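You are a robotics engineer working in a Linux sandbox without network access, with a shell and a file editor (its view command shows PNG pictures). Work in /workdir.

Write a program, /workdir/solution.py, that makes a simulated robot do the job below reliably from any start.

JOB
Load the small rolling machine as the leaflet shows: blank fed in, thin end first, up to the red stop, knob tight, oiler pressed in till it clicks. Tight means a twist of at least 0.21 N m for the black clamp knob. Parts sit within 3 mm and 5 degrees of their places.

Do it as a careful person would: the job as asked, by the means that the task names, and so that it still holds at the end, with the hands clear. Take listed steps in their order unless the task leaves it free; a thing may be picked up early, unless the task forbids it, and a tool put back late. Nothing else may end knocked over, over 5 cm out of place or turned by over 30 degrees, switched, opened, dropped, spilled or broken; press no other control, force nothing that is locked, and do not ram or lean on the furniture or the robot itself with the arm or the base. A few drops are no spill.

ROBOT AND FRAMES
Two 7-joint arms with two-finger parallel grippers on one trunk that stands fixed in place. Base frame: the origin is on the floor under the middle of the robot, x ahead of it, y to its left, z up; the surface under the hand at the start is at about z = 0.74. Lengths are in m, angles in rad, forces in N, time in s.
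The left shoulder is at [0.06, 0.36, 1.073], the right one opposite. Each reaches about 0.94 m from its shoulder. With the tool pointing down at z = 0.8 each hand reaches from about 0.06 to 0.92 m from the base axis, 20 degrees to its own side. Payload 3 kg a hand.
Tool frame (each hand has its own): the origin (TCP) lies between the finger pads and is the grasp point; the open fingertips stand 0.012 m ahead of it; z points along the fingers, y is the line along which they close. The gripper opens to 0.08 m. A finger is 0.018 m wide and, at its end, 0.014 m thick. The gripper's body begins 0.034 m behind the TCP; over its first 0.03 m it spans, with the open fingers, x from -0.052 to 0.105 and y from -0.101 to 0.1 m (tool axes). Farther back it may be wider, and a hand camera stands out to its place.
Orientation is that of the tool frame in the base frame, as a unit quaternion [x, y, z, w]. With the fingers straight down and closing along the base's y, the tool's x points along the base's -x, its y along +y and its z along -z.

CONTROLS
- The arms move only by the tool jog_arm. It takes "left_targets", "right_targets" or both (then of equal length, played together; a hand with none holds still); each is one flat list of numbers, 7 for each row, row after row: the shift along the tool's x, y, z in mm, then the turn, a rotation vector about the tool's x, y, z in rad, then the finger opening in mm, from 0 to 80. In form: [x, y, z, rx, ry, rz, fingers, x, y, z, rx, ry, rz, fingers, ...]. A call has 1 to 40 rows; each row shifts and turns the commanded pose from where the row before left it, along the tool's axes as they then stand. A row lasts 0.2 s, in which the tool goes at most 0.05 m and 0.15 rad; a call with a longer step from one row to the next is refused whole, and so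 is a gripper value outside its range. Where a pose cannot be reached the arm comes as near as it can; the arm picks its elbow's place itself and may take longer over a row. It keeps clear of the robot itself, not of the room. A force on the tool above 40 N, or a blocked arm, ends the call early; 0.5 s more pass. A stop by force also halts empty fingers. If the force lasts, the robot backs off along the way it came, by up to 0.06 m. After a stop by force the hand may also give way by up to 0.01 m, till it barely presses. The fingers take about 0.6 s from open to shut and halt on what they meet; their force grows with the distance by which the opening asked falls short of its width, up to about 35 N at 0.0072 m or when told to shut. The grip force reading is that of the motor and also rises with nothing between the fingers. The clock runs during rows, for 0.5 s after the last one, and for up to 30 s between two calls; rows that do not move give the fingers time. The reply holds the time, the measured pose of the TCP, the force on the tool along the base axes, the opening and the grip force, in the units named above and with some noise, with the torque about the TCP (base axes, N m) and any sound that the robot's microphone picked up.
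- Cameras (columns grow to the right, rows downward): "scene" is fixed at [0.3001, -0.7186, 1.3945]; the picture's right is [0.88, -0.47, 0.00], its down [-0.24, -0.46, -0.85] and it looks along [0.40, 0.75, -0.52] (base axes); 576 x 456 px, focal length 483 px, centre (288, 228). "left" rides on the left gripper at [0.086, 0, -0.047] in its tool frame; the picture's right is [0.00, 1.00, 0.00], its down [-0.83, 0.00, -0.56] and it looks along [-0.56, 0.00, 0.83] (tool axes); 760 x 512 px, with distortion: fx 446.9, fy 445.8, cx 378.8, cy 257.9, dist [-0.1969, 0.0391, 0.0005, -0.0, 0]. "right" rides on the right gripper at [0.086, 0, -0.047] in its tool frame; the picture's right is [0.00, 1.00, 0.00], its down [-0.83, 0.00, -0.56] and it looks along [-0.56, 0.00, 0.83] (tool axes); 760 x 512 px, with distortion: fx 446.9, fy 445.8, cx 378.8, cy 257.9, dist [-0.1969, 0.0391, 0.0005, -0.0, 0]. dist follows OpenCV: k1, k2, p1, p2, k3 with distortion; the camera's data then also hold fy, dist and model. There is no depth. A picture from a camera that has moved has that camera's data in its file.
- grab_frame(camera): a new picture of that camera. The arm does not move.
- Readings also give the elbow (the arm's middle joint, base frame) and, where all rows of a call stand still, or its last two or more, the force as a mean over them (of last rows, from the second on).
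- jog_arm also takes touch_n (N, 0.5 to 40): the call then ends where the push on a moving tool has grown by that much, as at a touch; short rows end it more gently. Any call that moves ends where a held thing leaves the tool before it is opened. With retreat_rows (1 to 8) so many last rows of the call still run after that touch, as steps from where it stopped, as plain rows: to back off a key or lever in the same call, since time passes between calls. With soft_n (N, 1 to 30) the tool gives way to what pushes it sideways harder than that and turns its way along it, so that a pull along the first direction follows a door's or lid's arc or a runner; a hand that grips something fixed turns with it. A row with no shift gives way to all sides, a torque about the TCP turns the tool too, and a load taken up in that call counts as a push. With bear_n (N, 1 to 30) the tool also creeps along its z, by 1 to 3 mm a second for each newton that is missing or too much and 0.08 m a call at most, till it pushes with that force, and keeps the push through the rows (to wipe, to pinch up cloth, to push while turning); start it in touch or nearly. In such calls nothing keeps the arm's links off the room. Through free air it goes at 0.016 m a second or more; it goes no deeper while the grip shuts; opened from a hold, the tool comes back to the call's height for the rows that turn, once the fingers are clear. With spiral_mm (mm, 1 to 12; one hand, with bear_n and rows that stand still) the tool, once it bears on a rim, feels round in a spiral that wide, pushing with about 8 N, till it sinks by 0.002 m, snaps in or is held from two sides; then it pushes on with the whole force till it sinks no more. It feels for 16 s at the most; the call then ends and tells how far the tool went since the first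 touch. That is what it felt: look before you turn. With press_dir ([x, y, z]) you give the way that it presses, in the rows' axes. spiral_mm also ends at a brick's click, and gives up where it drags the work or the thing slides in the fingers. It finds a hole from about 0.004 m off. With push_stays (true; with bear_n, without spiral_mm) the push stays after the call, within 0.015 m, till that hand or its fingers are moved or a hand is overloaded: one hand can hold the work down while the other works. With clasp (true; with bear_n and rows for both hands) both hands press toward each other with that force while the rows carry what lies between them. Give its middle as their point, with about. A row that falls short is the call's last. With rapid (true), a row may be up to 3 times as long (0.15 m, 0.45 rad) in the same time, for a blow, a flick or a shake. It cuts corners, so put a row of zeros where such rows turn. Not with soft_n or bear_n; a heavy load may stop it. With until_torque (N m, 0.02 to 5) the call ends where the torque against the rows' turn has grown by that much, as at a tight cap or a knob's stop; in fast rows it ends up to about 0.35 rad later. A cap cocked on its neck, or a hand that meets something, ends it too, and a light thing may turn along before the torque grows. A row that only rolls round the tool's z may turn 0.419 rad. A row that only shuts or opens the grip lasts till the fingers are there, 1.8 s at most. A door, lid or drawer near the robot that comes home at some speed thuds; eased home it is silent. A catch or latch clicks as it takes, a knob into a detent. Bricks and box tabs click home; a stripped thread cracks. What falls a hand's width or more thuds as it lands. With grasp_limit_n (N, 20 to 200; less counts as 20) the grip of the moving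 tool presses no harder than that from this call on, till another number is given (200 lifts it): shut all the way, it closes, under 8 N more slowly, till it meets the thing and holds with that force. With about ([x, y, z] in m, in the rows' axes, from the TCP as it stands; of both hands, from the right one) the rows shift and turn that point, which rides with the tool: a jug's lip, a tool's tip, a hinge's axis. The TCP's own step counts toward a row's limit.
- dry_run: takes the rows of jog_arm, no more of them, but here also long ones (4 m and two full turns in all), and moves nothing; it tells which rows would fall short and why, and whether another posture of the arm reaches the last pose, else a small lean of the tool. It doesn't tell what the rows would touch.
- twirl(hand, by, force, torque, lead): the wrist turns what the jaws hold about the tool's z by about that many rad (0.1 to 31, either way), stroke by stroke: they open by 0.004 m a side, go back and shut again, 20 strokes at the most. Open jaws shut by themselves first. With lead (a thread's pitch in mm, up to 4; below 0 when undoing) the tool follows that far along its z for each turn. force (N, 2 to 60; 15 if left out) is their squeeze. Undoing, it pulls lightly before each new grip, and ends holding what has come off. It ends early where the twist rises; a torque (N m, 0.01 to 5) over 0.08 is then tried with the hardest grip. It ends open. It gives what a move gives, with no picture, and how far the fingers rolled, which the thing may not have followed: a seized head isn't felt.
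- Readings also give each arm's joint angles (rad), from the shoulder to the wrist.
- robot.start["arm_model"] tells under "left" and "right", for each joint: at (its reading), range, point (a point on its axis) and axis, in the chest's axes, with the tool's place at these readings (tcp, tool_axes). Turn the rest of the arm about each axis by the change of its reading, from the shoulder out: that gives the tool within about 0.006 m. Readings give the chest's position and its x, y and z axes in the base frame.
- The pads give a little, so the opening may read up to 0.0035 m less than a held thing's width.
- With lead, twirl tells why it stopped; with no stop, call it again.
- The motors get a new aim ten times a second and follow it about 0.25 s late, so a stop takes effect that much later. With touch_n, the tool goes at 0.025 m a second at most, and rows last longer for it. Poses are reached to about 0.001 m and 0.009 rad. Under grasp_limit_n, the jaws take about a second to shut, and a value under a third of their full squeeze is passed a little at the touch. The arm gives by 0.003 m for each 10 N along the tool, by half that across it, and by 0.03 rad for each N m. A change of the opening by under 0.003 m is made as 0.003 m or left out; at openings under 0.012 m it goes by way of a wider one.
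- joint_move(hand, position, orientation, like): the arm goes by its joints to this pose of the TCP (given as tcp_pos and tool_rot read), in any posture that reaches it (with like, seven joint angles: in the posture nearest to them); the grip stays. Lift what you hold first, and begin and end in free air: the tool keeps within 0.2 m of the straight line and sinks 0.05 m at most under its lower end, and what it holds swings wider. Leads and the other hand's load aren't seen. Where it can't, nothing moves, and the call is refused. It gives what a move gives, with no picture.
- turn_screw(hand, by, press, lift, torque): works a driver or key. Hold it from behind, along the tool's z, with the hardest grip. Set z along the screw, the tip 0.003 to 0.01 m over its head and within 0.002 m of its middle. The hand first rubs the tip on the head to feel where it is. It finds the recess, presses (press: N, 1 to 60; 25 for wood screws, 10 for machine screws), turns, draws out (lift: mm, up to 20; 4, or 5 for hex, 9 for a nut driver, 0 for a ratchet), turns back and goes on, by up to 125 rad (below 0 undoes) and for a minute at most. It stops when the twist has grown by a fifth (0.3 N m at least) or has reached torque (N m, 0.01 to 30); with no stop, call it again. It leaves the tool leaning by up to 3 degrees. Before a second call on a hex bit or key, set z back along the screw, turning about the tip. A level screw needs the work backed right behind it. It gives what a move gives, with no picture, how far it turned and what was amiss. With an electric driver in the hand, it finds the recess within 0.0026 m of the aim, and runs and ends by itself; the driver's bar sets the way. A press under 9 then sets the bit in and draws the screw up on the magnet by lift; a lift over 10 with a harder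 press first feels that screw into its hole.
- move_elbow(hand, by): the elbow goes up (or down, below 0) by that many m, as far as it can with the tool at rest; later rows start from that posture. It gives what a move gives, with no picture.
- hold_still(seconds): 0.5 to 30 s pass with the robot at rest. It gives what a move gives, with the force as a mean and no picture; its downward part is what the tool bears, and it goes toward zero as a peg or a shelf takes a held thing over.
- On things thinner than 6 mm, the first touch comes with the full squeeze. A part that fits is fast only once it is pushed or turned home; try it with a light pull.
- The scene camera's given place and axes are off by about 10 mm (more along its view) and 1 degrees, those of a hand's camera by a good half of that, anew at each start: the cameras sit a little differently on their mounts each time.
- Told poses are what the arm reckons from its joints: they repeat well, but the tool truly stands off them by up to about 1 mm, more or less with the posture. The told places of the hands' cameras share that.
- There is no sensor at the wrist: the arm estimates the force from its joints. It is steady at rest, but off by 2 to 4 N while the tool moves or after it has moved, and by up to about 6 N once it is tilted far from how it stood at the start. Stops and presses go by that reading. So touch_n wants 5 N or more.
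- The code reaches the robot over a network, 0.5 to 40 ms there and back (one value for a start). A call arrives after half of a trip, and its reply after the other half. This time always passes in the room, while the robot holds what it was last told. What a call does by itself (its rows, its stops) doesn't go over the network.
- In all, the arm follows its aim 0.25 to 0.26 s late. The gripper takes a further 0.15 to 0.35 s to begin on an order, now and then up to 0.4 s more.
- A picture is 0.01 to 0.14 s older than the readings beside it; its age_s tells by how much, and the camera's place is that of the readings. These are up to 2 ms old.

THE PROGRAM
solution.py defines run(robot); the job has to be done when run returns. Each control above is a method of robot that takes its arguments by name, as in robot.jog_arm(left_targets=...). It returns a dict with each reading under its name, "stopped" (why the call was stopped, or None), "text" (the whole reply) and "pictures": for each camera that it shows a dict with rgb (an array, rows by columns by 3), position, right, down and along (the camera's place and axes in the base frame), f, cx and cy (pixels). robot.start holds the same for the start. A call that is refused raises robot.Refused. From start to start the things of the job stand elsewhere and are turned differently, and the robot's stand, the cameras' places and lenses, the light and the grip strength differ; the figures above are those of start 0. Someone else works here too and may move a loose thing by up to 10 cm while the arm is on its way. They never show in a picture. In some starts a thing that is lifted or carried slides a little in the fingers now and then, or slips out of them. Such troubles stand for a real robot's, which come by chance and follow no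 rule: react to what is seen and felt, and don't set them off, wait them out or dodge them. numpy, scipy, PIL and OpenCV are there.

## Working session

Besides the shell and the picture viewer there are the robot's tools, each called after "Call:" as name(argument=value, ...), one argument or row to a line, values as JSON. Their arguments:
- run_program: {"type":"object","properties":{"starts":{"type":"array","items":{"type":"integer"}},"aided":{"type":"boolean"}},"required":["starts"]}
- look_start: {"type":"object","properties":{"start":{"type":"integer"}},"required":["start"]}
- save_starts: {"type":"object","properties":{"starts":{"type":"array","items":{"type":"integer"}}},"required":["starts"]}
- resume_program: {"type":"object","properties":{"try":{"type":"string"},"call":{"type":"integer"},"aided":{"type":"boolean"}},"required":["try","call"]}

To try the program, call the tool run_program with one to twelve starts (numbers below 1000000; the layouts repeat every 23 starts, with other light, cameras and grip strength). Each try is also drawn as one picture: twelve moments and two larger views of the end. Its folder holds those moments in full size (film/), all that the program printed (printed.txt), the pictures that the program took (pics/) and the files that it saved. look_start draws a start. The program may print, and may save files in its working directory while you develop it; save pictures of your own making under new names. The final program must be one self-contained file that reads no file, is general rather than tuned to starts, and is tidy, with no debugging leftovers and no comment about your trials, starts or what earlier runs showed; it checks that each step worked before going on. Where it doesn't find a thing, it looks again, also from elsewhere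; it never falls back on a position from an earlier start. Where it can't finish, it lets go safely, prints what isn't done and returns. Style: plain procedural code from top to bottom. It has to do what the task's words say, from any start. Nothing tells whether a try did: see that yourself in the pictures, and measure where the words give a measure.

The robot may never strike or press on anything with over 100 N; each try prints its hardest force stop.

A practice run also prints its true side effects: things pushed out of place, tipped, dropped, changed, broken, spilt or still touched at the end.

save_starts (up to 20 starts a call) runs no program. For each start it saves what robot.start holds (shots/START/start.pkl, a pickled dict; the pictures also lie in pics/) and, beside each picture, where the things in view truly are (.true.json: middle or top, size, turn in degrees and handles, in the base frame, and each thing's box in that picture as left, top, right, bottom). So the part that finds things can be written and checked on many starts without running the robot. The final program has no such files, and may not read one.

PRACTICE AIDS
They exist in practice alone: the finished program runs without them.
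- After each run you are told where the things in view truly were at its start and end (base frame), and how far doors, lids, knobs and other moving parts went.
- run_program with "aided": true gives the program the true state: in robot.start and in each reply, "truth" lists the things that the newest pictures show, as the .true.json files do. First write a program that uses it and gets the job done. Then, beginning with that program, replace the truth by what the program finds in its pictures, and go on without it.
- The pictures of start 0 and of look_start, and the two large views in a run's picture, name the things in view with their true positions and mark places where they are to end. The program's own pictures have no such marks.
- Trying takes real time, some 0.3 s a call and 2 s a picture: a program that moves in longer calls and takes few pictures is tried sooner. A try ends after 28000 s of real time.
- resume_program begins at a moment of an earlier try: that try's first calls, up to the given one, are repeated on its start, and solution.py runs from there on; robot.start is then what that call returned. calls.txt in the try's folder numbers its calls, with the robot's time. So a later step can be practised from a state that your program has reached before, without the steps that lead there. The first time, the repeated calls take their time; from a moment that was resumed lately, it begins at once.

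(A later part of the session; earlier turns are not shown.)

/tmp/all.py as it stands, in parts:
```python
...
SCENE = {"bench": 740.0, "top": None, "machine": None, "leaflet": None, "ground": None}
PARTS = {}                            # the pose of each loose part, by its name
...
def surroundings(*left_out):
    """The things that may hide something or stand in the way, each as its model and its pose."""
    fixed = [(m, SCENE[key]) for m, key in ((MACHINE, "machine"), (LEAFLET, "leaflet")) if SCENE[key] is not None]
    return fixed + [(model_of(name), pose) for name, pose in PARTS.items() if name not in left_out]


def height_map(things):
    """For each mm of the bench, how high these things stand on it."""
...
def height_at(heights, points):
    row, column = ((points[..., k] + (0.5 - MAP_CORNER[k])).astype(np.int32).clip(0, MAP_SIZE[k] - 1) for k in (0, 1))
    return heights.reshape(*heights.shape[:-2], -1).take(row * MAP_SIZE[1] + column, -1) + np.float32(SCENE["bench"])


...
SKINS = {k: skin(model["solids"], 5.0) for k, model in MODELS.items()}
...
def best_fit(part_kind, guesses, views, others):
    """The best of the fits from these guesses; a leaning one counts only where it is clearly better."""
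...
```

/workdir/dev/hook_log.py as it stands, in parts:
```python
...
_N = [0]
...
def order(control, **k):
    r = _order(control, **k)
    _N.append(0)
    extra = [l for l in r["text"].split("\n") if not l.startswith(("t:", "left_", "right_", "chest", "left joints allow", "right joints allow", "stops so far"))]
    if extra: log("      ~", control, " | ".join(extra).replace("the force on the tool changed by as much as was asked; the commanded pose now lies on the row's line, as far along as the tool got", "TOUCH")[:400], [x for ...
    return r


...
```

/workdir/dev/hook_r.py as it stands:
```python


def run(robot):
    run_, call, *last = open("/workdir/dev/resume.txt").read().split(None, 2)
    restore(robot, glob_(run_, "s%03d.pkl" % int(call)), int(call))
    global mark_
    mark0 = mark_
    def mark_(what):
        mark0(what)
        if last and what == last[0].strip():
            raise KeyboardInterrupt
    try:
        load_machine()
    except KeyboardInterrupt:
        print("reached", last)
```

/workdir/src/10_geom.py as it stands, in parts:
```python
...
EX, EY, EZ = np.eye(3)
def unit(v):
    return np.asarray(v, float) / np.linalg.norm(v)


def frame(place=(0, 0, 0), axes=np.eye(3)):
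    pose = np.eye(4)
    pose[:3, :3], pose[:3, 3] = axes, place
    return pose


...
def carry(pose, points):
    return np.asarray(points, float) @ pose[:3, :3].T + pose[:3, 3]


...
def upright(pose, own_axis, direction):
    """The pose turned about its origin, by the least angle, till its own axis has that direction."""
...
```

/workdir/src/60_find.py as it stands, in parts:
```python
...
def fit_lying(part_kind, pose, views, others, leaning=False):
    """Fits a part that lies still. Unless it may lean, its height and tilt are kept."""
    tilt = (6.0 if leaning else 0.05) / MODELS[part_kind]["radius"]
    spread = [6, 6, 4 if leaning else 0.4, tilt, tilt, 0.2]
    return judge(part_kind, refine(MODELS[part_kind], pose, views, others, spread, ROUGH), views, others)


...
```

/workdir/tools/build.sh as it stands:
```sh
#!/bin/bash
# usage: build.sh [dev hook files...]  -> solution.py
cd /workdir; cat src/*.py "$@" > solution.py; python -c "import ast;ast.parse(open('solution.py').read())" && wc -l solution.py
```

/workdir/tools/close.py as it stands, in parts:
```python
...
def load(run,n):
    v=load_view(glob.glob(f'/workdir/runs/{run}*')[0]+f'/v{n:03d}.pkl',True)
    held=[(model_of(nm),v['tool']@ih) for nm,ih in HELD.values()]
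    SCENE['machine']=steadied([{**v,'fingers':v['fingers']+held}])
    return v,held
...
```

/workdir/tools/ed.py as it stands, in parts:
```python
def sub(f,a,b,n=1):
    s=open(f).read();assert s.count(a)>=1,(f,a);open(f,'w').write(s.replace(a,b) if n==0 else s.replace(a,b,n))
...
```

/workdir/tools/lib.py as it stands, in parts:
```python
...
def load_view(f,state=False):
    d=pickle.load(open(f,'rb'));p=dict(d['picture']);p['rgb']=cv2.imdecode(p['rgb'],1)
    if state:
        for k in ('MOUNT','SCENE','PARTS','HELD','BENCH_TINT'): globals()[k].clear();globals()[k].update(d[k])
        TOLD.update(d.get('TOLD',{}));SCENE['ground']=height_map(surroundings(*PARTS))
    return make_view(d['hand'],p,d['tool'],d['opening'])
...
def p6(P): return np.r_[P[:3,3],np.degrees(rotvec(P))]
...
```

```bash
cd /workdir && cat src/40_room.py; cat tools/ed.py; tools/lg 055_start75 "" 160 | grep -v " push plan" | head -12
```

```text
# ---------------------------------------------------------------- what is known of the room

SCENE = {"bench": 740.0, "top": None, "machine": None, "leaflet": None, "ground": None}
PARTS = {}                            # the pose of each loose part, by its name
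LAST_SEEN = {}                        # for a part that has gone missing, where it last was
DONE = []                             # the parts that are fitted
HELD = {}                             # for a hand that holds a part: its name and its pose in the tool's frame
OUTLINES = {}                         # for such a hand: the part's edges as its camera has traced them
MAP_CORNER, MAP_SIZE = np.array([400.0, -800.0]), (800, 1500)
GAPS = np.array([1, 2, 3, 5, 8, 12, 20])
TRAVEL_Z = 140.0                      # an empty hand travels this high, above any loose part
CARRY_GAP = 20.0                      # a load goes only this far above what is under it, so that it cannot fall far


def kind(name):
    return name.split()[-1]


def model_of(name):
    return MODELS[kind(name)]


def loose_parts():
    return [name for name in PARTS if name not in DONE]


def surroundings(*left_out):
    """The things that may hide something or stand in the way, each as its model and its pose."""
    fixed = [(m, SCENE[key]) for m, key in ((MACHINE, "machine"), (LEAFLET, "leaflet")) if SCENE[key] is not None]
    return fixed + [(model_of(name), pose) for name, pose in PARTS.items() if name not in left_out]


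def height_map(things):
    """For each mm of the bench, how high these things stand on it."""
    heights = np.zeros(MAP_SIZE, np.float32)
    for model, pose in things:
        for part in model["solids"]:
            corners = carry(pose, part["corners"]) - (*MAP_CORNER, SCENE["bench"])
            low = np.floor(corners[:, :2].min(0)).astype(int).clip(0, MAP_SIZE)
            high = (np.ceil(corners[:, :2].max(0)).astype(int) + 1).clip(0, MAP_SIZE)
            x, y = np.ogrid[low[0]:high[0], low[1]:high[1]]
            top = np.full(high - low, np.inf)
            for a, b, c, d in ConvexHull(corners).equations:
                if c > 1e-3:
                    top = np.minimum(top, (0.3 * np.hypot(a, b) - d - a * x - b * y) / c)
            for a, b, d in ConvexHull(corners[:, :2]).equations:
                top[a * x + b * y + d > 0.3] = 0
            patch = heights[low[0]:high[0], low[1]:high[1]]
            patch[:] = np.maximum(patch, top)
    return heights


def widened(heights, gap):
    return cv2.dilate(heights, cv2.getStructuringElement(cv2.MORPH_ELLIPSE, (2 * gap + 1,) * 2))


def obstacle_map(things):
    """The height map, widened by each of the gaps."""
    layers = [height_map(things)]
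    for step in np.diff(np.r_[0, GAPS]):
        layers.append(widened(layers[-1], int(step)))
    return np.array(layers[1:])


def height_at(heights, points):
    row, column = ((points[..., k] + (0.5 - MAP_CORNER[k])).astype(np.int32).clip(0, MAP_SIZE[k] - 1) for k in (0, 1))
    return heights.reshape(*heights.shape[:-2], -1).take(row * MAP_SIZE[1] + column, -1) + np.float32(SCENE["bench"])


def carry_all(poses, points):
    return points @ poses[:, :3, :3].transpose(0, 2, 1) + poses[:, None, :3, 3]


def gap_of(obstacles, points, headroom):
    """For each set of points, the widest of the gaps that they keep; headroom is the share of it kept from above."""
    spare = (points[..., 2].astype(np.float32) - height_at(obstacles, points)).min(-1).T
    return np.where(spare >= np.maximum(GAPS * headroom, 0.8), GAPS, 0).max(-1)


# ---------------------------------------------------------------- what the arms can reach

SHOULDER = {}
ROLL_MIDDLE, ROLL_SWING = {"left": 45.0, "right": -45.0}, 164.0
UPPER_ARM, FOREARM, WRIST_OFFSET, WRIST_BACK = 326.6, 392.8, 88.0, 207.0
DOWN = np.diag([-1.0, 1.0, -1.0, 1.0])
HAND_SKIN, FINGER_SKIN = skin(HAND["solids"], 9.0), skin(FINGER["solids"], 4.0)
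HAND_SKIN = HAND_SKIN[depth_in(HAND, HAND_SKIN) < 1]
WRIST_SKIN = np.vstack([ring(-EZ * 66 * np.cos(a), EZ, 66 * np.sin(a), n) for a, n in ((0, 1), (0.5, 8), (1, 14), (1.5, 18))])


def posture(hand, tools):
    """For each tool pose: the reach to spare, the wrist's roll and its bend to spare, and its two joints."""
    z = tools[:, :3, 2]
    back = tools[:, :3, 3] - WRIST_BACK * z
    along = ((back - SHOULDER[hand]) * z).sum(1)
    across = back - SHOULDER[hand] - along[:, None] * z
    radius = np.linalg.norm(across, axis=1)
    out = across / radius[:, None]
    stretch = np.hypot(along, radius - WRIST_OFFSET)
    roll = np.degrees(np.arctan2((out * tools[:, :3, 1]).sum(1), -(out * tools[:, :3, 0]).sum(1)))
    corner = np.arccos(((FOREARM ** 2 + stretch ** 2 - UPPER_ARM ** 2) / (2 * FOREARM * stretch)).clip(-1, 1))
    return {"stretch": stretch, "reach": np.minimum(UPPER_ARM + FOREARM - stretch, stretch - 220),
            "roll": (roll - ROLL_MIDDLE[hand] + 180) % 360 - 180,
            "bend": np.degrees(np.arctan2(radius - WRIST_OFFSET, along) - corner) + 21,
            "joints": np.stack([back, back - WRIST_OFFSET * out], 1)}


def strain(hand, tools):
    """A cost for each tool pose that grows toward the arm's limits and is endless beyond them."""
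    arm = posture(hand, tools)
    spare = np.array([arm["reach"] - 4, ROLL_SWING - 14 - np.abs(arm["roll"]), arm["bend"] - 4])
    cost = (3 * np.exp(-spare.clip(0) / np.array([[14], [14], [8]]))).sum(0)
    return np.where((spare > 0).all(0), cost, np.inf)


def finger_points(opening):
    one = FINGER_SKIN + EY * opening / 2
    return np.vstack([one, one * (1, -1, 1)])


def body_points(hand, tools):
    wrist = posture(hand, tools)["joints"][:, :, None] + WRIST_SKIN
    return np.concatenate([carry_all(tools, HAND_SKIN), wrist.reshape(len(tools), 2 * len(WRIST_SKIN), 3)], 1)


def lean_and_yaw(tool):
    """A tool's turn, split into a turn about the vertical and then a lean."""
    level = upright(tool, EZ, -EZ)[:3, :3]
    return rotvec(tool[:3, :3] @ level.T), np.arctan2(-level[0, 1], level[1, 1])


def sweep(hand, start, end):
    """Poses, three to a row, along the straight way between two; the hand turns the way round that its wrist allows."""
    (lean0, yaw0), (lean1, yaw1) = lean_and_yaw(start), lean_and_yaw(end)
    ways = []
    for swing in (yaw1 - yaw0 + np.pi) % (2 * np.pi) - np.pi + np.array([0, -2 * np.pi, 2 * np.pi]):
        count = 3 * int(1 + max(np.linalg.norm(end[:3, 3] - start[:3, 3]) / 41, np.hypot(swing, np.linalg.norm(lean1 - lean0)) / 0.125))
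        ways.append(np.array([frame(start[:3, 3] * (1 - s) + end[:3, 3] * s,
                                    rot(lean0 * (1 - s) + lean1 * s) @ rot(EZ * (yaw0 + swing * s)) @ DOWN[:3, :3])
                              for s in np.linspace(0, 1, count + 1)]))
        if np.abs(np.diff(posture(hand, ways[-1])["roll"])).max() < 180:
            return ways[-1]
    return ways[0]


def line(start, end, stride=42.0, swing=0.13):
    """Poses in even steps from one pose to another, without the first."""
    way, spin = end[:3, 3] - start[:3, 3], rotvec(end[:3, :3] @ start[:3, :3].T)
    count = int(max(np.linalg.norm(way) / stride, np.linalg.norm(spin) / swing)) + 1
    return [frame(start[:3, 3] + way * s, rot(spin * s) @ start[:3, :3]) for s in np.arange(1, count + 1) / count]
def sub(f,a,b,n=1):
    s=open(f).read();assert s.count(a)>=1,(f,a);open(f,'w').write(s.replace(a,b) if n==0 else s.replace(a,b,n))
G='src/10_geom.py';M='src/20_models.py';V='src/30_see.py';R='src/40_room.py';O='src/50_move.py';F='src/60_find.py';P='src/70_plan.py';A='src/80_act.py';S='src/85_steps.py';J='src/90_job.py'
 708.9 #401 ===== oiler call 401
 711.1 #403 in hand oiler False 0.81 [0.01 0.02 0.01 -0. 0. -0.]
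 711.1 #403 put back 0 5
 743.7 #419 review guard 0.63 [0.4 0.]
 743.7 #419 find oiler 0.54 267 [672.34 -437.09 752.32 81.21 -45.96 -45.98]
 743.7 #419 plan oiler via None oiler right direct 8.9 detour inf
 758.6 #421 again oiler 0.69 [673.03 -436.6 752.24 81.09 -46.25 -46.27] [0.88 0.39]
 760.8 #423 again oiler 0.58 [673.14 -436.56 752.04 81.04 -46.35 -46.38] [0.23 0.13]
 764.9 #426 down None [0.29 0.3 0.01 0. 0.32 -0.11] [1.1 -1.6 -0.4]
 766.4 #427 grip 22.8 24 33.1 [1. -1.5 -0.4]
 766.4 #428 in hand oiler False 0.71 [-0.08 -0.04 -0.05 0. 0. -0.]
 769.6 #431 in hand oiler True 0.79 [0. -0.08 -0.02 0. 0. -0.]
```

```bash
cd /workdir && cp -r src /tmp/src_bak9 && cat > /tmp/e.py <<'E'
exec(open('tools/ed.py').read())
sub(F,'''    """Fits a part that lies still. Unless it may lean, its height and tilt are kept."""
''','''    """Fits a part that lies still. Unless it may lean, its height and tilt are kept; on the bare bench the blank is flat."""
    if part_kind == "blank" and height_at(height_map(others), carry(pose, SKINS["blank"])).max() < SCENE["bench"] + 1:
        flat = upright(pose, EZ, unit(pose[:3, 2] * (1, 1, 0)))
        pose, leaning = frame((*pose[:2, 3], SCENE["bench"] + 7), flat[:3, :3]), False
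''')
E
python /tmp/e.py; cat src/10_geom.py | sed -n 1,75p; cat > /tmp/a.py <<'E'
exec(open('/workdir/tools/close.py').read())
import time
for n in (6,7,8,9):
    v=load_view(glob.glob('/workdir/runs/051*')[0]+f'/v{n:03d}.pkl',True)
    t=time.time();f=best_fit('blank',[PARTS['blank']],[v],surroundings('blank'))
    print(n,p6(f['pose']),f['merit'],time.time()-t, SCENE['bench'])
E
python /tmp/a.py
```

```text
from itertools import product

import cv2
import numpy as np
from scipy import ndimage
from scipy.spatial import ConvexHull
from scipy.spatial.transform import Rotation

# ---------------------------------------------------------------- poses (4 x 4, lengths in mm)

EX, EY, EZ = np.eye(3)


def unit(v):
    return np.asarray(v, float) / np.linalg.norm(v)


def frame(place=(0, 0, 0), axes=np.eye(3)):
    pose = np.eye(4)
    pose[:3, :3], pose[:3, 3] = axes, place
    return pose


def shift(x, y, z):
    return frame((x, y, z))


def rot(vector):
    return cv2.Rodrigues(np.asarray(vector, float).copy())[0]


def rotvec(axes):
    return Rotation.from_matrix(axes[:3, :3]).as_rotvec()


def turn(axis, degrees):
    return frame(axes=rot(unit(axis) * np.radians(degrees)))


def inv(pose):
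    return frame(-pose[:3, :3].T @ pose[:3, 3], pose[:3, :3].T)


def carry(pose, points):
    return np.asarray(points, float) @ pose[:3, :3].T + pose[:3, 3]


def nudged(pose, step):
    """The pose after a shift and a turn (six numbers) in its own axes."""
    return pose @ frame(step[:3], rot(step[3:]))


def raised(pose, by):
    return shift(0, 0, by) @ pose


def spun(pose, centre, angles):
    """The pose turned by each of these angles about the vertical through the centre."""
    return np.array([frame(centre) @ turn(EZ, angle) @ frame(-centre) @ pose for angle in angles])


def angle_between(a, b):
    return np.degrees(np.arccos(np.clip(unit(a) @ unit(b), -1, 1)))


def upright(pose, own_axis, direction):
    """The pose turned about its origin, by the least angle, till its own axis has that direction."""
    now = pose[:3, :3] @ own_axis
    axis = np.cross(now, direction)
    if np.linalg.norm(axis) < 1e-9:
        return pose.copy()
    return frame(pose[:3, 3], turn(axis, angle_between(now, direction))[:3, :3] @ pose[:3, :3])


# ---------------------------------------------------------------- shapes made of convex solids
6 [ 660.06 -259.37  746.78   80.91   46.78   46.78] 0.6812316347084622 0.20292210578918457 739.6563728935566
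7 [ 662.56 -261.27  746.93   80.9    46.8    46.8 ] 0.4716622909987899 0.1773383617401123 739.6563728935566
8 [ 659.67 -259.49  746.83   80.87   46.77   46.54] 0.6968840237736742 0.16722559928894043 739.6563728935566
9 [ 661.94 -261.03  746.93   80.82   46.89   46.65] 0.4946345207448054 0.18402671813964844 739.6563728935566
```

```bash
cd /workdir && tools/build.sh dev/hook_log.py
```

```text
2511 solution.py
```

Call:
run_program(
  starts=[77,78,79,80,81,82,83,84],
)

```text
start 77: the program ran to its end; ended at 928 s after 463 calls; force stops 0; side effects: none; picture: runs/056_start77/film.png
truly, at the start (base frame, m): green vee rest middle [0.598, -0.02, 0.769], turned 157.0 degrees; green vee rest middle [0.627, 0.344, 0.769], turned 72.0 degrees; red depth stop middle [0.558, 0.232, 0.796], turned -76.0 degrees; bronze guide bush middle [0.578, 0.116, 0.756], turned 105.0 degrees; short steel blank middle [0.685, -0.07, 0.766], turned -90.0 degrees; blue pusher block middle [0.605, -0.185, 0.774], turned -123.0 degrees; clear die guard middle [0.727, -0.333, 0.803], turned -169.0 degrees; black clamp knob middle [0.81, -0.26, 0.752], turned 165.0 degrees; brass drip oiler middle [0.725, -0.011, 0.752], turned -179.0 degrees
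truly, at the end (base frame, m): green vee rest middle [0.785, 0.049, 0.785], turned -90.0 degrees; green vee rest middle [0.785, -0.047, 0.785], turned 90.0 degrees; red depth stop middle [0.785, 0.238, 0.812], turned 90.0 degrees; bronze guide bush middle [0.785, 0.137, 0.81], turned -90.0 degrees; short steel blank middle [0.785, 0.078, 0.81], turned -90.0 degrees; blue pusher block middle [0.796, -0.1, 0.79], turned -90.0 degrees; clear die guard middle [0.785, 0.194, 0.819], turned -90.0 degrees; black clamp knob middle [0.808, -0.108, 0.836], turned 104.0 degrees; brass drip oiler middle [0.785, 0.143, 0.864], turned -132.0 degrees
The machine is loaded.

start 78: the program ran to its end; ended at 1052 s after 590 calls; force stops 0; side effects: none; picture: runs/056_start78/film.png
truly, at the start (base frame, m): green vee rest middle [0.61, 0.174, 0.769], turned -166.0 degrees; green vee rest middle [0.646, -0.156, 0.769], turned 15.0 degrees; red depth stop middle [0.666, 0.342, 0.796], turned -108.0 degrees; bronze guide bush middle [0.613, 0.314, 0.756], turned 120.0 degrees; short steel blank middle [0.735, -0.07, 0.766], turned -90.0 degrees; blue pusher block middle [0.634, -0.062, 0.774], turned 2.0 degrees; clear die guard middle [0.784, -0.366, 0.803], turned -31.0 degrees; black clamp knob middle [0.631, 0.017, 0.752], turned 46.0 degrees; brass drip oiler middle [0.682, 0.11, 0.752], turned 79.0 degrees
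truly, at the end (base frame, m): green vee rest middle [0.835, 0.049, 0.785], turned -90.0 degrees; green vee rest middle [0.835, -0.047, 0.785], turned -90.0 degrees; red depth stop middle [0.835, 0.239, 0.812], turned -180.0 degrees; bronze guide bush middle [0.835, 0.137, 0.81], turned -90.0 degrees; short steel blank middle [0.835, 0.077, 0.81], turned -90.0 degrees; blue pusher block middle [0.846, -0.1, 0.79], turned -90.0 degrees; clear die guard middle [0.836, 0.194, 0.819], turned 90.0 degrees; black clamp knob middle [0.858, -0.108, 0.836], turned -23.0 degrees; brass drip oiler middle [0.835, 0.143, 0.864], turned -160.0 degrees
bush: the bush has slipped out of the fingers
blank: the blank is not yet home
pusher: jog_arm was refused: row 1 steps farther than a row can; nothing moved
The machine is loaded.

start 79: the program ran to its end; ended at 1039 s after 573 calls; force stops 0; side effects: none; picture: runs/056_start79/film.png
truly, at the start (base frame, m): green vee rest middle [0.556, 0.245, 0.769], turned 8.0 degrees; green vee rest middle [0.561, -0.155, 0.769], turned 173.0 degrees; red depth stop middle [0.637, 0.331, 0.796], turned -115.0 degrees; bronze guide bush middle [0.612, 0.074, 0.756], turned 80.0 degrees; short steel blank middle [0.685, -0.07, 0.766], turned -90.0 degrees; blue pusher block middle [0.625, -0.04, 0.774], turned 63.0 degrees; clear die guard middle [0.82, -0.189, 0.803], turned -103.0 degrees; black clamp knob middle [0.615, -0.207, 0.752], turned -88.0 degrees; brass drip oiler middle [0.729, -0.085, 0.752], turned 165.0 degrees
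truly, at the end (base frame, m): green vee rest middle [0.785, 0.049, 0.785], turned 90.0 degrees; green vee rest middle [0.785, -0.047, 0.785], turned -90.0 degrees; red depth stop middle [0.785, 0.239, 0.812], turned 0.0 degrees; bronze guide bush middle [0.785, 0.137, 0.81], turned -90.0 degrees; short steel blank middle [0.785, 0.079, 0.81], turned -90.0 degrees; blue pusher block middle [0.796, -0.099, 0.79], turned -90.0 degrees; clear die guard middle [0.786, 0.195, 0.819], turned -90.0 degrees; black clamp knob middle [0.808, -0.108, 0.836], turned 24.0 degrees; brass drip oiler middle [0.785, 0.143, 0.864], turned 111.0 degrees
bush: the bush does not go into its place
The machine is loaded.

start 80: the program ran to its end; ended at 777 s after 410 calls; force stops 0; side effects: none; picture: runs/056_start80/film.png
truly, at the start (base frame, m): green vee rest middle [0.628, -0.113, 0.769], turned 19.0 degrees; green vee rest middle [0.543, 0.21, 0.769], turned -1.0 degrees; red depth stop middle [0.578, 0.285, 0.796], turned -120.0 degrees; bronze guide bush middle [0.655, 0.395, 0.756], turned -12.0 degrees; short steel blank middle [0.685, -0.12, 0.766], turned -90.0 degrees; blue pusher block middle [0.595, 0.012, 0.774], turned 2.0 degrees; clear die guard middle [0.842, -0.36, 0.803], turned -37.0 degrees; black clamp knob middle [0.598, -0.327, 0.752], turned -122.0 degrees; brass drip oiler middle [0.566, -0.13, 0.752], turned -30.0 degrees
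truly, at the end (base frame, m): green vee rest middle [0.785, -0.001, 0.785], turned 90.0 degrees; green vee rest middle [0.785, -0.097, 0.785], turned -90.0 degrees; red depth stop middle [0.785, 0.189, 0.812], turned 0.0 degrees; bronze guide bush middle [0.785, 0.087, 0.81], turned -90.0 degrees; short steel blank middle [0.785, 0.028, 0.81], turned -90.0 degrees; blue pusher block middle [0.796, -0.15, 0.79], turned -90.0 degrees; clear die guard middle [0.784, 0.145, 0.819], turned 90.0 degrees; black clamp knob middle [0.808, -0.158, 0.836], turned -94.0 degrees; brass drip oiler middle [0.785, 0.093, 0.864], turned 147.0 degrees
oiler: the oiler is no longer where it was
The machine is loaded.

start 81: the program ran to its end; ended at 886 s after 456 calls; force stops 0; side effects: none; picture: runs/056_start81/film.png
truly, at the start (base frame, m): green vee rest middle [0.564, 0.23, 0.769], turned 64.0 degrees; green vee rest middle [0.912, -0.121, 0.769], turned -132.0 degrees; red depth stop middle [0.633, 0.34, 0.796], turned -70.0 degrees; bronze guide bush middle [0.594, 0.069, 0.756], turned -21.0 degrees; short steel blank middle [0.685, -0.07, 0.766], turned -90.0 degrees; blue pusher block middle [0.586, -0.068, 0.774], turned 82.0 degrees; clear die guard middle [0.848, -0.295, 0.803], turned -12.0 degrees; black clamp knob middle [0.624, -0.001, 0.752], turned 74.0 degrees; brass drip oiler middle [0.575, 0.147, 0.752], turned -26.0 degrees
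truly, at the end (base frame, m): green vee rest middle [0.785, 0.049, 0.785], turned 90.0 degrees; green vee rest middle [0.785, -0.047, 0.785], turned -90.0 degrees; red depth stop middle [0.785, 0.239, 0.812], turned 0.0 degrees; bronze guide bush middle [0.785, 0.137, 0.81], turned -90.0 degrees; short steel blank middle [0.785, 0.079, 0.81], turned -90.0 degrees; blue pusher block middle [0.796, -0.099, 0.79], turned -89.0 degrees; clear die guard middle [0.786, 0.195, 0.819], turned -90.0 degrees; black clamp knob middle [0.808, -0.108, 0.836], turned 132.0 degrees; brass drip oiler middle [0.785, 0.143, 0.864], turned -129.0 degrees
pusher: the pusher is no longer where it was
The machine is loaded.

start 82: the program ran to its end; ended at 809 s after 459 calls; force stops 0; side effects: none; picture: runs/056_start82/film.png
truly, at the start (base frame, m): green vee rest middle [0.648, -0.159, 0.769], turned 17.0 degrees; green vee rest middle [0.645, -0.072, 0.769], turned 101.0 degrees; red depth stop middle [0.792, 0.415, 0.796], turned -80.0 degrees; bronze guide bush middle [0.61, 0.117, 0.756], turned 18.0 degrees; short steel blank middle [0.735, -0.07, 0.766], turned -90.0 degrees; blue pusher block middle [0.664, -0.002, 0.774], turned -139.0 degrees; clear die guard middle [0.763, -0.341, 0.803], turned -128.0 degrees; black clamp knob middle [0.628, -0.228, 0.752], turned -113.0 degrees; brass drip oiler middle [0.72, 0.446, 0.752], turned -141.0 degrees
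truly, at the end (base frame, m): green vee rest middle [0.835, -0.048, 0.785], turned 90.0 degrees; green vee rest middle [0.835, 0.048, 0.785], turned 90.0 degrees; red depth stop middle [0.835, 0.239, 0.812], turned -90.0 degrees; bronze guide bush middle [0.835, 0.137, 0.81], turned -90.0 degrees; short steel blank middle [0.835, 0.079, 0.81], turned -90.0 degrees; blue pusher block middle [0.846, -0.1, 0.79], turned -90.0 degrees; clear die guard middle [0.836, 0.194, 0.819], turned 90.0 degrees; black clamp knob middle [0.858, -0.108, 0.836], turned -49.0 degrees; brass drip oiler middle [0.835, 0.143, 0.864], turned -160.0 degrees
The machine is loaded.

start 83: the program ran to its end; ended at 865 s after 447 calls; force stops 0; side effects: none; picture: runs/056_start83/film.png
truly, at the start (base frame, m): green vee rest middle [0.545, 0.212, 0.769], turned 5.0 degrees; green vee rest middle [0.6, -0.194, 0.769], turned -106.0 degrees; red depth stop middle [0.642, 0.217, 0.796], turned -84.0 degrees; bronze guide bush middle [0.73, -0.04, 0.755], turned -116.0 degrees; short steel blank middle [0.685, -0.17, 0.766], turned -90.0 degrees; blue pusher block middle [0.56, 0.11, 0.774], turned 50.0 degrees; clear die guard middle [0.824, -0.159, 0.803], turned 78.0 degrees; black clamp knob middle [0.822, -0.37, 0.752], turned 175.0 degrees; brass drip oiler middle [0.56, 0.007, 0.752], turned 65.0 degrees
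truly, at the end (base frame, m): green vee rest middle [0.785, -0.147, 0.785], turned 90.0 degrees; green vee rest middle [0.785, -0.051, 0.785], turned -90.0 degrees; red depth stop middle [0.785, 0.139, 0.812], turned 0.0 degrees; bronze guide bush middle [0.785, 0.037, 0.81], turned -90.0 degrees; short steel blank middle [0.785, -0.022, 0.81], turned -90.0 degrees; blue pusher block middle [0.796, -0.2, 0.79], turned -90.0 degrees; clear die guard middle [0.784, 0.095, 0.819], turned 90.0 degrees; black clamp knob middle [0.808, -0.208, 0.836], turned -91.0 degrees; brass drip oiler middle [0.785, 0.043, 0.864], turned -179.0 degrees
oiler: the oiler is no longer where it was
The machine is loaded.

start 84: the program ran to its end; ended at 919 s after 464 calls; force stops 0; side effects: none; picture: runs/056_start84/film.png
truly, at the start (base frame, m): green vee rest middle [0.546, 0.195, 0.769], turned 47.0 degrees; green vee rest middle [0.722, -0.188, 0.769], turned 173.0 degrees; red depth stop middle [0.641, 0.229, 0.796], turned -91.0 degrees; bronze guide bush middle [0.63, 0.157, 0.766], turned -90.0 degrees; short steel blank middle [0.635, -0.278, 0.747], turned -78.0 degrees; blue pusher block middle [0.556, -0.171, 0.774], turned -167.0 degrees; clear die guard middle [0.78, -0.347, 0.803], turned -25.0 degrees; black clamp knob middle [0.73, -0.026, 0.752], turned -80.0 degrees; brass drip oiler middle [0.6, 0.043, 0.752], turned -166.0 degrees; leaflet middle [0.98, -0.283, 0.873], turned -94.0 degrees
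truly, at the end (base frame, m): green vee rest middle [0.785, -0.148, 0.785], turned 90.0 degrees; green vee rest middle [0.785, -0.052, 0.785], turned -90.0 degrees; red depth stop middle [0.785, 0.138, 0.812], turned 0.0 degrees; bronze guide bush middle [0.785, 0.037, 0.81], turned -90.0 degrees; short steel blank middle [0.785, -0.022, 0.81], turned -90.0 degrees; blue pusher block middle [0.796, -0.2, 0.79], turned -90.0 degrees; clear die guard middle [0.784, 0.094, 0.819], turned -90.0 degrees; black clamp knob middle [0.808, -0.208, 0.836], turned 16.0 degrees; brass drip oiler middle [0.785, 0.043, 0.864], turned -170.0 degrees
blank: the blank has slipped out of the fingers
blank: the blank is no longer where it was
The machine is loaded.
```

View /workdir/runs/056_start78/film.png

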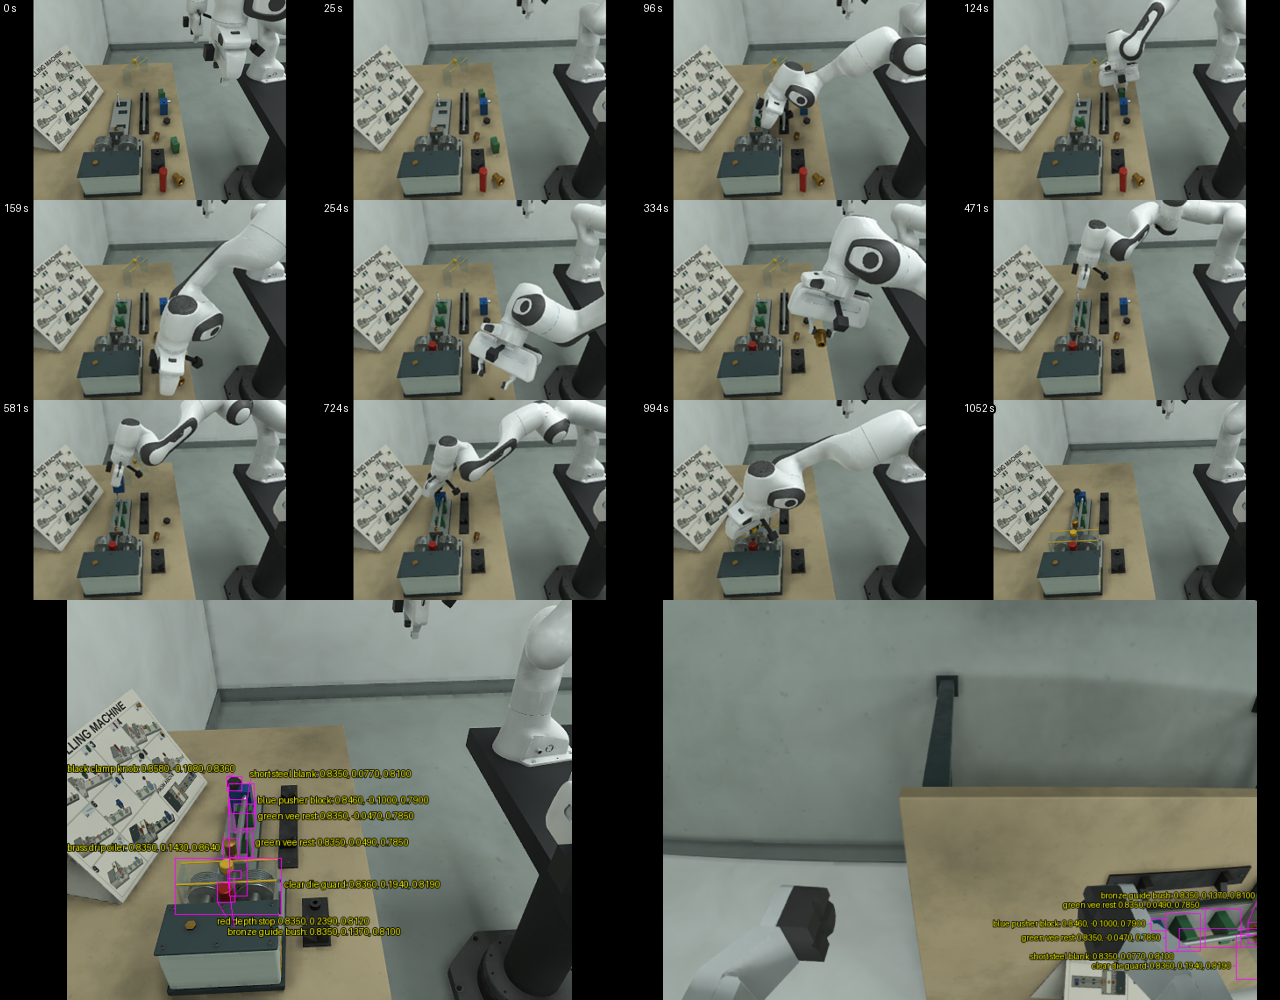

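```bash
cd /workdir; tools/lg 056_start78 "== blank" 190 | grep -v " push plan" | sed -n 1,95p
```

```text
 391.5 #200 ===== blank call 200
 391.5 #200 plan blank via None blank right direct 8.7 detour inf
 404.4 #203 again blank 0.88 [735.08 -67.59 765.51 0.15 -127.21 -127.21] [2.25 0.09]
 404.4 #203 review pusher 0.88 [0.9 0.]
 407.0 #205 again blank 0.87 [735.1 -68.28 765.89 0.05 -127.26 -127.26] [0.79 0.09]
 411.0 #208 down None [-0.64 -0.08 0.34 -0.35 -0.03 -0.14] [-2.5 -1.8 0.]
 412.3 #209 grip 13.4 14 37.4 [-2.9 -2. 0.]
 415.3 #212 in hand blank False 0.76 [-0.26 -0. 0.07 0.39 0.05 0.1]
 418.5 #214 in hand blank True 0.82 [-0.06 -0.05 -0.01 0. -0.02 0.]
 418.5 #214 machine [-0.34 -0.35 0.89] [-0.01 0.01 -0.07]
 418.5 #214 off [30.63 0.24]
 422.1 #218 in hand blank True 0.83 [-0.03 0.02 0.01 -0.01 -0.01 -0.03]
 422.1 #218 machine [-0.17 -0.17 0.82] [0.02 0.03 -0.03]
 422.1 #218 off [0.63 0.27]
 425.1 #219 left at [-2.1 1.03 -0.76 -0.22 -0.07 -0.08] [-1.6 -1.4 -3.4]
 430.6 #224 watch blank 0.93 [0.5 0.31 -121.93 0.02 -0.04 -0.01]
 430.6 #224 ===== finish blank call 224
 433.4 #226 watch blank 0.86 [0.31 0.94 -123.71 0.04 -0.09 -0.01]
 447.1 #230 ~ jog_arm right hand out of reach, approached as far as the arm can: row 30 (row 30: joint 1, 2 at its end (1 is at the shoulder); short by 0.006 m and 0.0 rad) ['right hand out 
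 447.1 #230 blank pushed None [-3.11 -20.53 0.27] [-1.2 -2.3 0.8]
 448.1 #231 ~ jog_arm right hand out of reach, approached as far as the arm can: row 2 (row 2: joint 1, 2 at its end (1 is at the shoulder); short by 0.004 m and 0.0 rad) ['right hand out of
 448.1 #231 blank home [-3.71 -18.23 0.17] [-1.1 -2.4 1.]
 452.5 #235 watch blank 0.71 [-0.02 0.35 -7.58 -0. 0.06 -0.01]
 452.5 #235 TROUBLE the blank is not yet home
 452.5 #235 ===== blank call 235
 452.5 #235 ===== finish blank call 235
 457.2 #237 watch blank 0.71 [0.62 0.96 -17.08 0.01 -0.01 0.]
 465.7 #241 blank pushed None [0.09 -5.35 -1.07] [-1.5 -4.1 1.3]
 466.6 #242 blank home [-0.81 -0.05 -0.87] [-2.4 -3.1 1.]
 471.5 #246 watch blank 0.81 [0.05 0.63 -0.49 0. -0.18 0.]
 471.5 #246 ===== pusher call 246
 471.5 #246 plan pusher via None pusher right direct 5.2 detour inf
 477.1 #248 again pusher 0.92 [641.97 -60.86 739.58 -0.02 0.05 91.62] [0.83 0.03]
 477.1 #248 review oiler 0.68 [1. 0.2]
 479.2 #250 again pusher 0.90 [642.04 -60.79 739.83 -0.02 0.01 91.67] [0.26 0.06]
 482.9 #253 down None [0.23 0.1 -0.9 -0.03 -0.23 0.03] [-2.5 -2. 0.5]
 484.6 #254 grip 36.1 36 37.2 [-2.4 -1.6 0.6]
 484.6 #255 in hand pusher False 0.88 [0.05 -0.06 -0.78 0.11 -0.04 0.]
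 487.8 #258 in hand pusher True 0.92 [-0.01 -0.01 0.01 -0.03 -0. 0.02]
 492.6 #260 in hand pusher True 0.90 [0.03 0.01 0.03 -0.02 -0.01 -0.03]
 492.6 #260 machine [-0.3 0.35 0.36] [0.01 -0. 0.]
 492.6 #260 off [22.43 0.45]
 495.0 #262 ~ jog_arm right hand out of reach, approached as far as the arm can: row 4 (row 4: joint 1 at its end (1 is at the shoulder); short by 0.004 m and 0.0 rad) ['right hand out of re
 495.8 #263 ~ jog_arm right hand out of reach, approached as far as the arm can: row 1 (row 1: joint 1 at its end (1 is at the shoulder); short by 0.008 m and 0.0 rad) ['right hand out of re
 495.8 #264 in hand pusher True 0.91 [-0. 0. -0. -0.02 -0.01 -0.01]
 495.8 #264 machine [-0.18 0.37 0.26] [0.01 -0. -0.01]
 495.8 #264 off [7.49 0.35]
 498.5 #268 in hand pusher True 0.90 [0.01 0. -0.01 -0.01 -0.01 -0.]
 498.5 #268 machine [-0.18 0.37 0.26] [0.01 -0. -0.01]
 498.5 #268 off [2.29 0.3]
 501.3 #270 ~ jog_arm right hand out of reach, approached as far as the arm can: row 5 (row 5: joint 1 at its end (1 is at the shoulder); short by 0.003 m and 0.0 rad) ['right hand out of re
 501.3 #270 peck [0 0] False in 5.5 [-0.3 -0.61 70.49 0.85 -0.48 -0.46] [-1. 2.2 0.1]
 503.4 #272 peck [-1 0] True in -2.4 [0.56 -3.65 78.37 -0.09 -0.03 -0.4] [-2.6 -0.9 -1.2]
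 505.6 #274 peck [0 -1] True in -2.2 [-0.93 -2.05 78.15 -0.09 -0.14 -0.4] [-2.5 -0.7 -0.4]
 506.6 #275 ~ jog_arm right hand out of reach, approached as far as the arm can: row 2 (row 2: joint 1 at its end (1 is at the shoulder); short by 0.003 m and 0.0 rad) ['right hand out of re
 508.1 #276 ~ jog_arm right hand out of reach, approached as far as the arm can: row 3 (row 3: joint 1 at its end (1 is at the shoulder); short by 0.004 m and 0.0 rad) | stopped in row 4 (ri
 508.1 #276 peck [0 1] True in -0.5 [-0.3 -2.23 76.48 0.25 -0.48 -0.34] [-1.7 2.2 1.5]
 509.1 #278 in hand pusher True 0.89 [-0. 0. 0.01 -0.03 -0.03 0.01]
 510.3 #279 ~ jog_arm right hand out of reach, approached as far as the arm can: row 2 (row 2: joint 1 at its end (1 is at the shoulder); short by 0.003 m and 0.0 rad) ['right hand out of re
 511.5 #280 peck [1 0] True in -1.5 [-1.27 -1.63 77.49 0.37 -0.39 -0.2] [-1.4 0.8 -1.2]
 514.0 #282 peck [-1 -1] True in 0.2 [0.63 -0.1 75.79 0.4 -0.39 0.27] [1.8 2. -2.2]
 516.4 #284 ~ jog_arm right hand out of reach, approached as far as the arm can: row 4 (row 4: joint 1 at its end (1 is at the shoulder); short by 0.004 m and 0.0 rad) | stopped in row 4 (ri
 516.4 #284 peck [-1 1] True in -0.2 [0.65 -1.87 76.25 0.35 -0.62 -0.09] [-1.2 -1.4 -1.7]
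 519.1 #286 peck [1 -1] False in 5.5 [-0.64 0.25 70.53 0.8 -0.73 -0.01] [-1.6 2.1 -0.1]
 522.2 #288 peck [1 1] True in -0.6 [-0.32 -2.08 76.63 1. -0.75 -0.44] [-1.5 0.6 -1.3]
 523.2 #290 in hand pusher True 0.89 [-0. 0.01 0.05 -0.03 -0.08 -0.03]
 525.7 #292 peck [-2 0] True in 0.0 [1.44 -0.49 75.99 0.23 -0.69 -0.54] [2. -2. -2.9]
 528.5 #294 peck [0 -2] False in 10.1 [-0.07 1.43 65.91 0.69 -0.58 0.12] [0.8 2.2 -0.6]
 529.6 #295 ~ jog_arm right hand out of reach, approached as far as the arm can: row 3 (row 3: joint 1 at its end (1 is at the shoulder); short by 0.004 m and 0.0 rad) ['right hand out of re
 529.6 #295 TROUBLE jog_arm was refused: row 1 steps farther than a row can; nothing moved
 529.6 #295 ===== pusher call 295
 534.9 #297 in hand pusher True 0.83 [-0.04 0.01 0.09 -0.01 -0.11 -0.03]
 534.9 #297 put back 0 0
 539.9 #298 UNWIND
 550.1 #302 in hand pusher True 0.86 [0.09 0. -0.04 0.02 -0.09 -0.03]
 550.1 #302 machine [0.48 1.13 0.11] [-0. 0. -0.02]
 550.1 #302 off [23.01 0.41]
 553.5 #306 in hand pusher True 0.88 [0.04 -0.01 -0.05 -0.02 -0.07 0.03]
 553.5 #306 machine [0.46 1.19 0.07] [-0. 0. -0.04]
 553.5 #306 off [1.12 0.36]
 561.7 #312 again pusher 0.75 [682.26 -309.7 739.85 0.34 0.39 0.28] [0.43 0.24]
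 561.7 #312 plan pusher via None pusher right direct 5.2 detour inf
 564.4 #314 again pusher 0.82 [682.12 -309.78 739.52 0.33 0.39 0.09] [0.35 0.18]
 564.4 #314 review guard 0.61 [0.6 0.2]
 566.6 #316 again pusher 0.75 [682.35 -309.85 739.74 0.28 0.37 0.16] [0.3 0.08]
 570.4 #319 down None [0.21 0.19 -0.32 -0.3 0.05 -0.18] [-2.6 -1.2 1.6]
 572.3 #320 grip 36.1 36 37.0 [-2.5 -0.9 1.5]
 572.3 #321 in hand pusher False 0.81 [-0.13 -0.08 -0.4 0.23 -0.1 -0.09]
 575.4 #324 in hand pusher True 0.92 [-0.01 0.02 0.03 -0.01 0.01 -0.02]
 578.9 #326 in hand pusher True 0.86 [-0.04 0.02 0.14 -0.19 -0. 0.08]
 578.9 #326 machine [-0.42 0.48 0.19] [0.01 -0. -0.]
 578.9 #326 off [23.74 0.62]
 582.2 #330 in hand pusher True 0.87 [0.01 -0. 0.01 -0.04 0. 0.01]
 582.2 #330 machine [-0.29 0.37 0.1] [0.01 -0. 0.01]
 582.2 #330 off [0.34 0.23]
```

```bash
cd /workdir && sed -n 200,204p runs/056_start78/calls.txt | cut -c1-300; grep -l "at its end" runs/0[3-5]*/log.txt | while read f; do echo $f $(grep -o "joint [0-9, ]* at its end" $f | sort | uniq -c | tr '\n' ';') $(grep -c UNWIND $f); done; python - <<'E'
import pickle,glob,numpy as np
s=pickle.load(open(sorted(glob.glob('/workdir/shots/*/start.pkl'))[0],'rb'))
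for h in ('left','right'):
    m=s['arm_model'][h]
    for k,v in m.items(): print(h,k,np.round(np.array(v,float),3).tolist())
E
```

```text
200 391.5 s grab_frame
201 400.2 s jog_arm
202 404.4 s jog_arm
203 404.4 s grab_frame
204 407.0 s jog_arm
runs/030_start25/log.txt 11 joint 4 at its end; 0
runs/056_start78/log.txt 9 joint 1 at its end; 2 joint 1, 2 at its end; 2
left at [0.039, -0.073, 0.035, 2.107, 0.003, 1.107, 0.072]
left range [[-2.862, 2.862], [-1.728, 1.728], [-2.862, 2.862], [0.105, 3.037], [-2.862, 2.862], [-0.576, 3.124], [-3.648, 2.077]]
left point [[0.06, 0.36, 0.0], [0.06, 0.36, 0.0], [0.037, 0.361, 0.315], [0.119, 0.355, 0.321], [0.498, 0.327, 0.223], [0.498, 0.327, 0.223], [0.586, 0.321, 0.116]]
left axis [[0.0, 0.0, -1.0], [0.039, 0.999, 0.0], [0.073, -0.003, -0.997], [0.074, 0.997, 0.003], [-0.892, 0.065, 0.447], [0.072, 0.997, 0.0], [-0.0, 0.0, 1.0]]
left slides [0.0, 0.0, 0.0, 0.0, 0.0, 0.0, 0.0]
left tcp [0.586, 0.321, 0.016]
left tool_axes [[-1.0, 0.0, -0.0], [0.0, 1.0, 0.0], [0.0, 0.0, -1.0]]
right at [0.223, -0.139, 0.104, 2.102, 0.008, 1.182, 0.324]
right range [[-2.862, 2.862], [-1.728, 1.728], [-2.862, 2.862], [0.105, 3.037], [-2.862, 2.862], [-0.576, 3.124], [-3.648, 2.077]]
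right point [[0.06, -0.36, 0.0], [0.06, -0.36, 0.0], [0.017, -0.37, 0.313], [0.095, -0.343, 0.324], [0.461, -0.221, 0.253], [0.461, -0.221, 0.253], [0.544, -0.194, 0.146]]
right axis [[0.0, 0.0, 1.0], [-0.221, 0.975, 0.0], [-0.135, -0.03, 0.99], [-0.32, 0.947, -0.014], [0.877, 0.29, -0.384], [-0.317, 0.948, -0.007], [-0.003, -0.008, -1.0]]
right slides [0.0, 0.0, 0.0, 0.0, 0.0, 0.0, 0.0]
right tcp [0.544, -0.194, 0.046]
right tool_axes [[-1.0, 0.002, 0.003], [0.002, 1.0, -0.008], [-0.003, -0.008, -1.0]]
```

```bash
cd /workdir && python - <<'E'
s=open('dev/hook_log.py').read()
s=s.replace('''    _N.append(0)
    extra =''','''    _N.append(0)
    with open("joints.txt", "a") as f:
        print(len(_N) - 1, *r["left_joint angles"], *r["right_joint angles"], *r["left_tcp_pos"], *r["right_tcp_pos"], *r["left_elbow"], *r["right_elbow"], file=f)
    extra =''')
open('dev/hook_log.py','w').write(s)
E
grep "=====" runs/056_start78/log.txt | head -12; echo "056_start78 200 knob" > dev/resume.txt; tools/build.sh dev/hook_log.py dev/hook_r.py
```

```text
  41.7 #22 ===== front rest call 22
 103.1 #49 ===== finish front rest call 49
 103.1 #49 ===== rear rest call 49
 143.7 #77 ===== finish rear rest call 77
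 143.7 #77 ===== stop call 77
 184.3 #103 ===== finish stop call 103
 184.3 #103 ===== bush call 103
 211.8 #116 ===== bush call 116
 372.1 #190 ===== finish bush call 190
 391.5 #200 ===== blank call 200
 430.6 #224 ===== finish blank call 224
 452.5 #235 ===== blank call 235
2528 solution.py
```

Call:
resume_program(
  try="056_start78",
  call=200,
)

```text
start 78: the program ran to its end; ended at 1327 s after 425 calls; force stops 0; side effects: none; picture: runs/057_start78/film.png
truly, at the start (base frame, m): green vee rest middle [0.61, 0.174, 0.769], turned -166.0 degrees; green vee rest middle [0.646, -0.156, 0.769], turned 15.0 degrees; red depth stop middle [0.666, 0.342, 0.796], turned -108.0 degrees; bronze guide bush middle [0.613, 0.314, 0.756], turned 120.0 degrees; short steel blank middle [0.735, -0.07, 0.766], turned -90.0 degrees; blue pusher block middle [0.634, -0.062, 0.774], turned 2.0 degrees; clear die guard middle [0.784, -0.366, 0.803], turned -31.0 degrees; black clamp knob middle [0.631, 0.017, 0.752], turned 46.0 degrees; brass drip oiler middle [0.682, 0.11, 0.752], turned 79.0 degrees
truly, at the end (base frame, m): green vee rest middle [0.835, 0.049, 0.785], turned -90.0 degrees; green vee rest middle [0.835, -0.047, 0.785], turned -90.0 degrees; red depth stop middle [0.835, 0.239, 0.812], turned -180.0 degrees; bronze guide bush middle [0.835, 0.137, 0.81], turned -90.0 degrees; short steel blank middle [0.835, 0.078, 0.81], turned -90.0 degrees; blue pusher block middle [0.846, -0.1, 0.79], turned -90.0 degrees; clear die guard middle [0.705, 0.441, 0.803], turned 60.0 degrees; black clamp knob middle [0.631, 0.017, 0.752], turned 46.0 degrees; brass drip oiler middle [0.682, 0.11, 0.752], turned 79.0 degrees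; leaflet middle [1.104, -0.068, 0.873], turned -105.0 degrees
blank: the blank is not yet home
pusher: the right hand cannot get there
pusher: the pusher has slipped out of the fingers
pusher: the pusher has not got to its place
pusher: the pusher has slid too far in the fingers
pusher: the pusher is no longer where it was
pusher: the pusher does not go into its place
pusher: the pusher is no longer where it was
reached ['knob\n']
```

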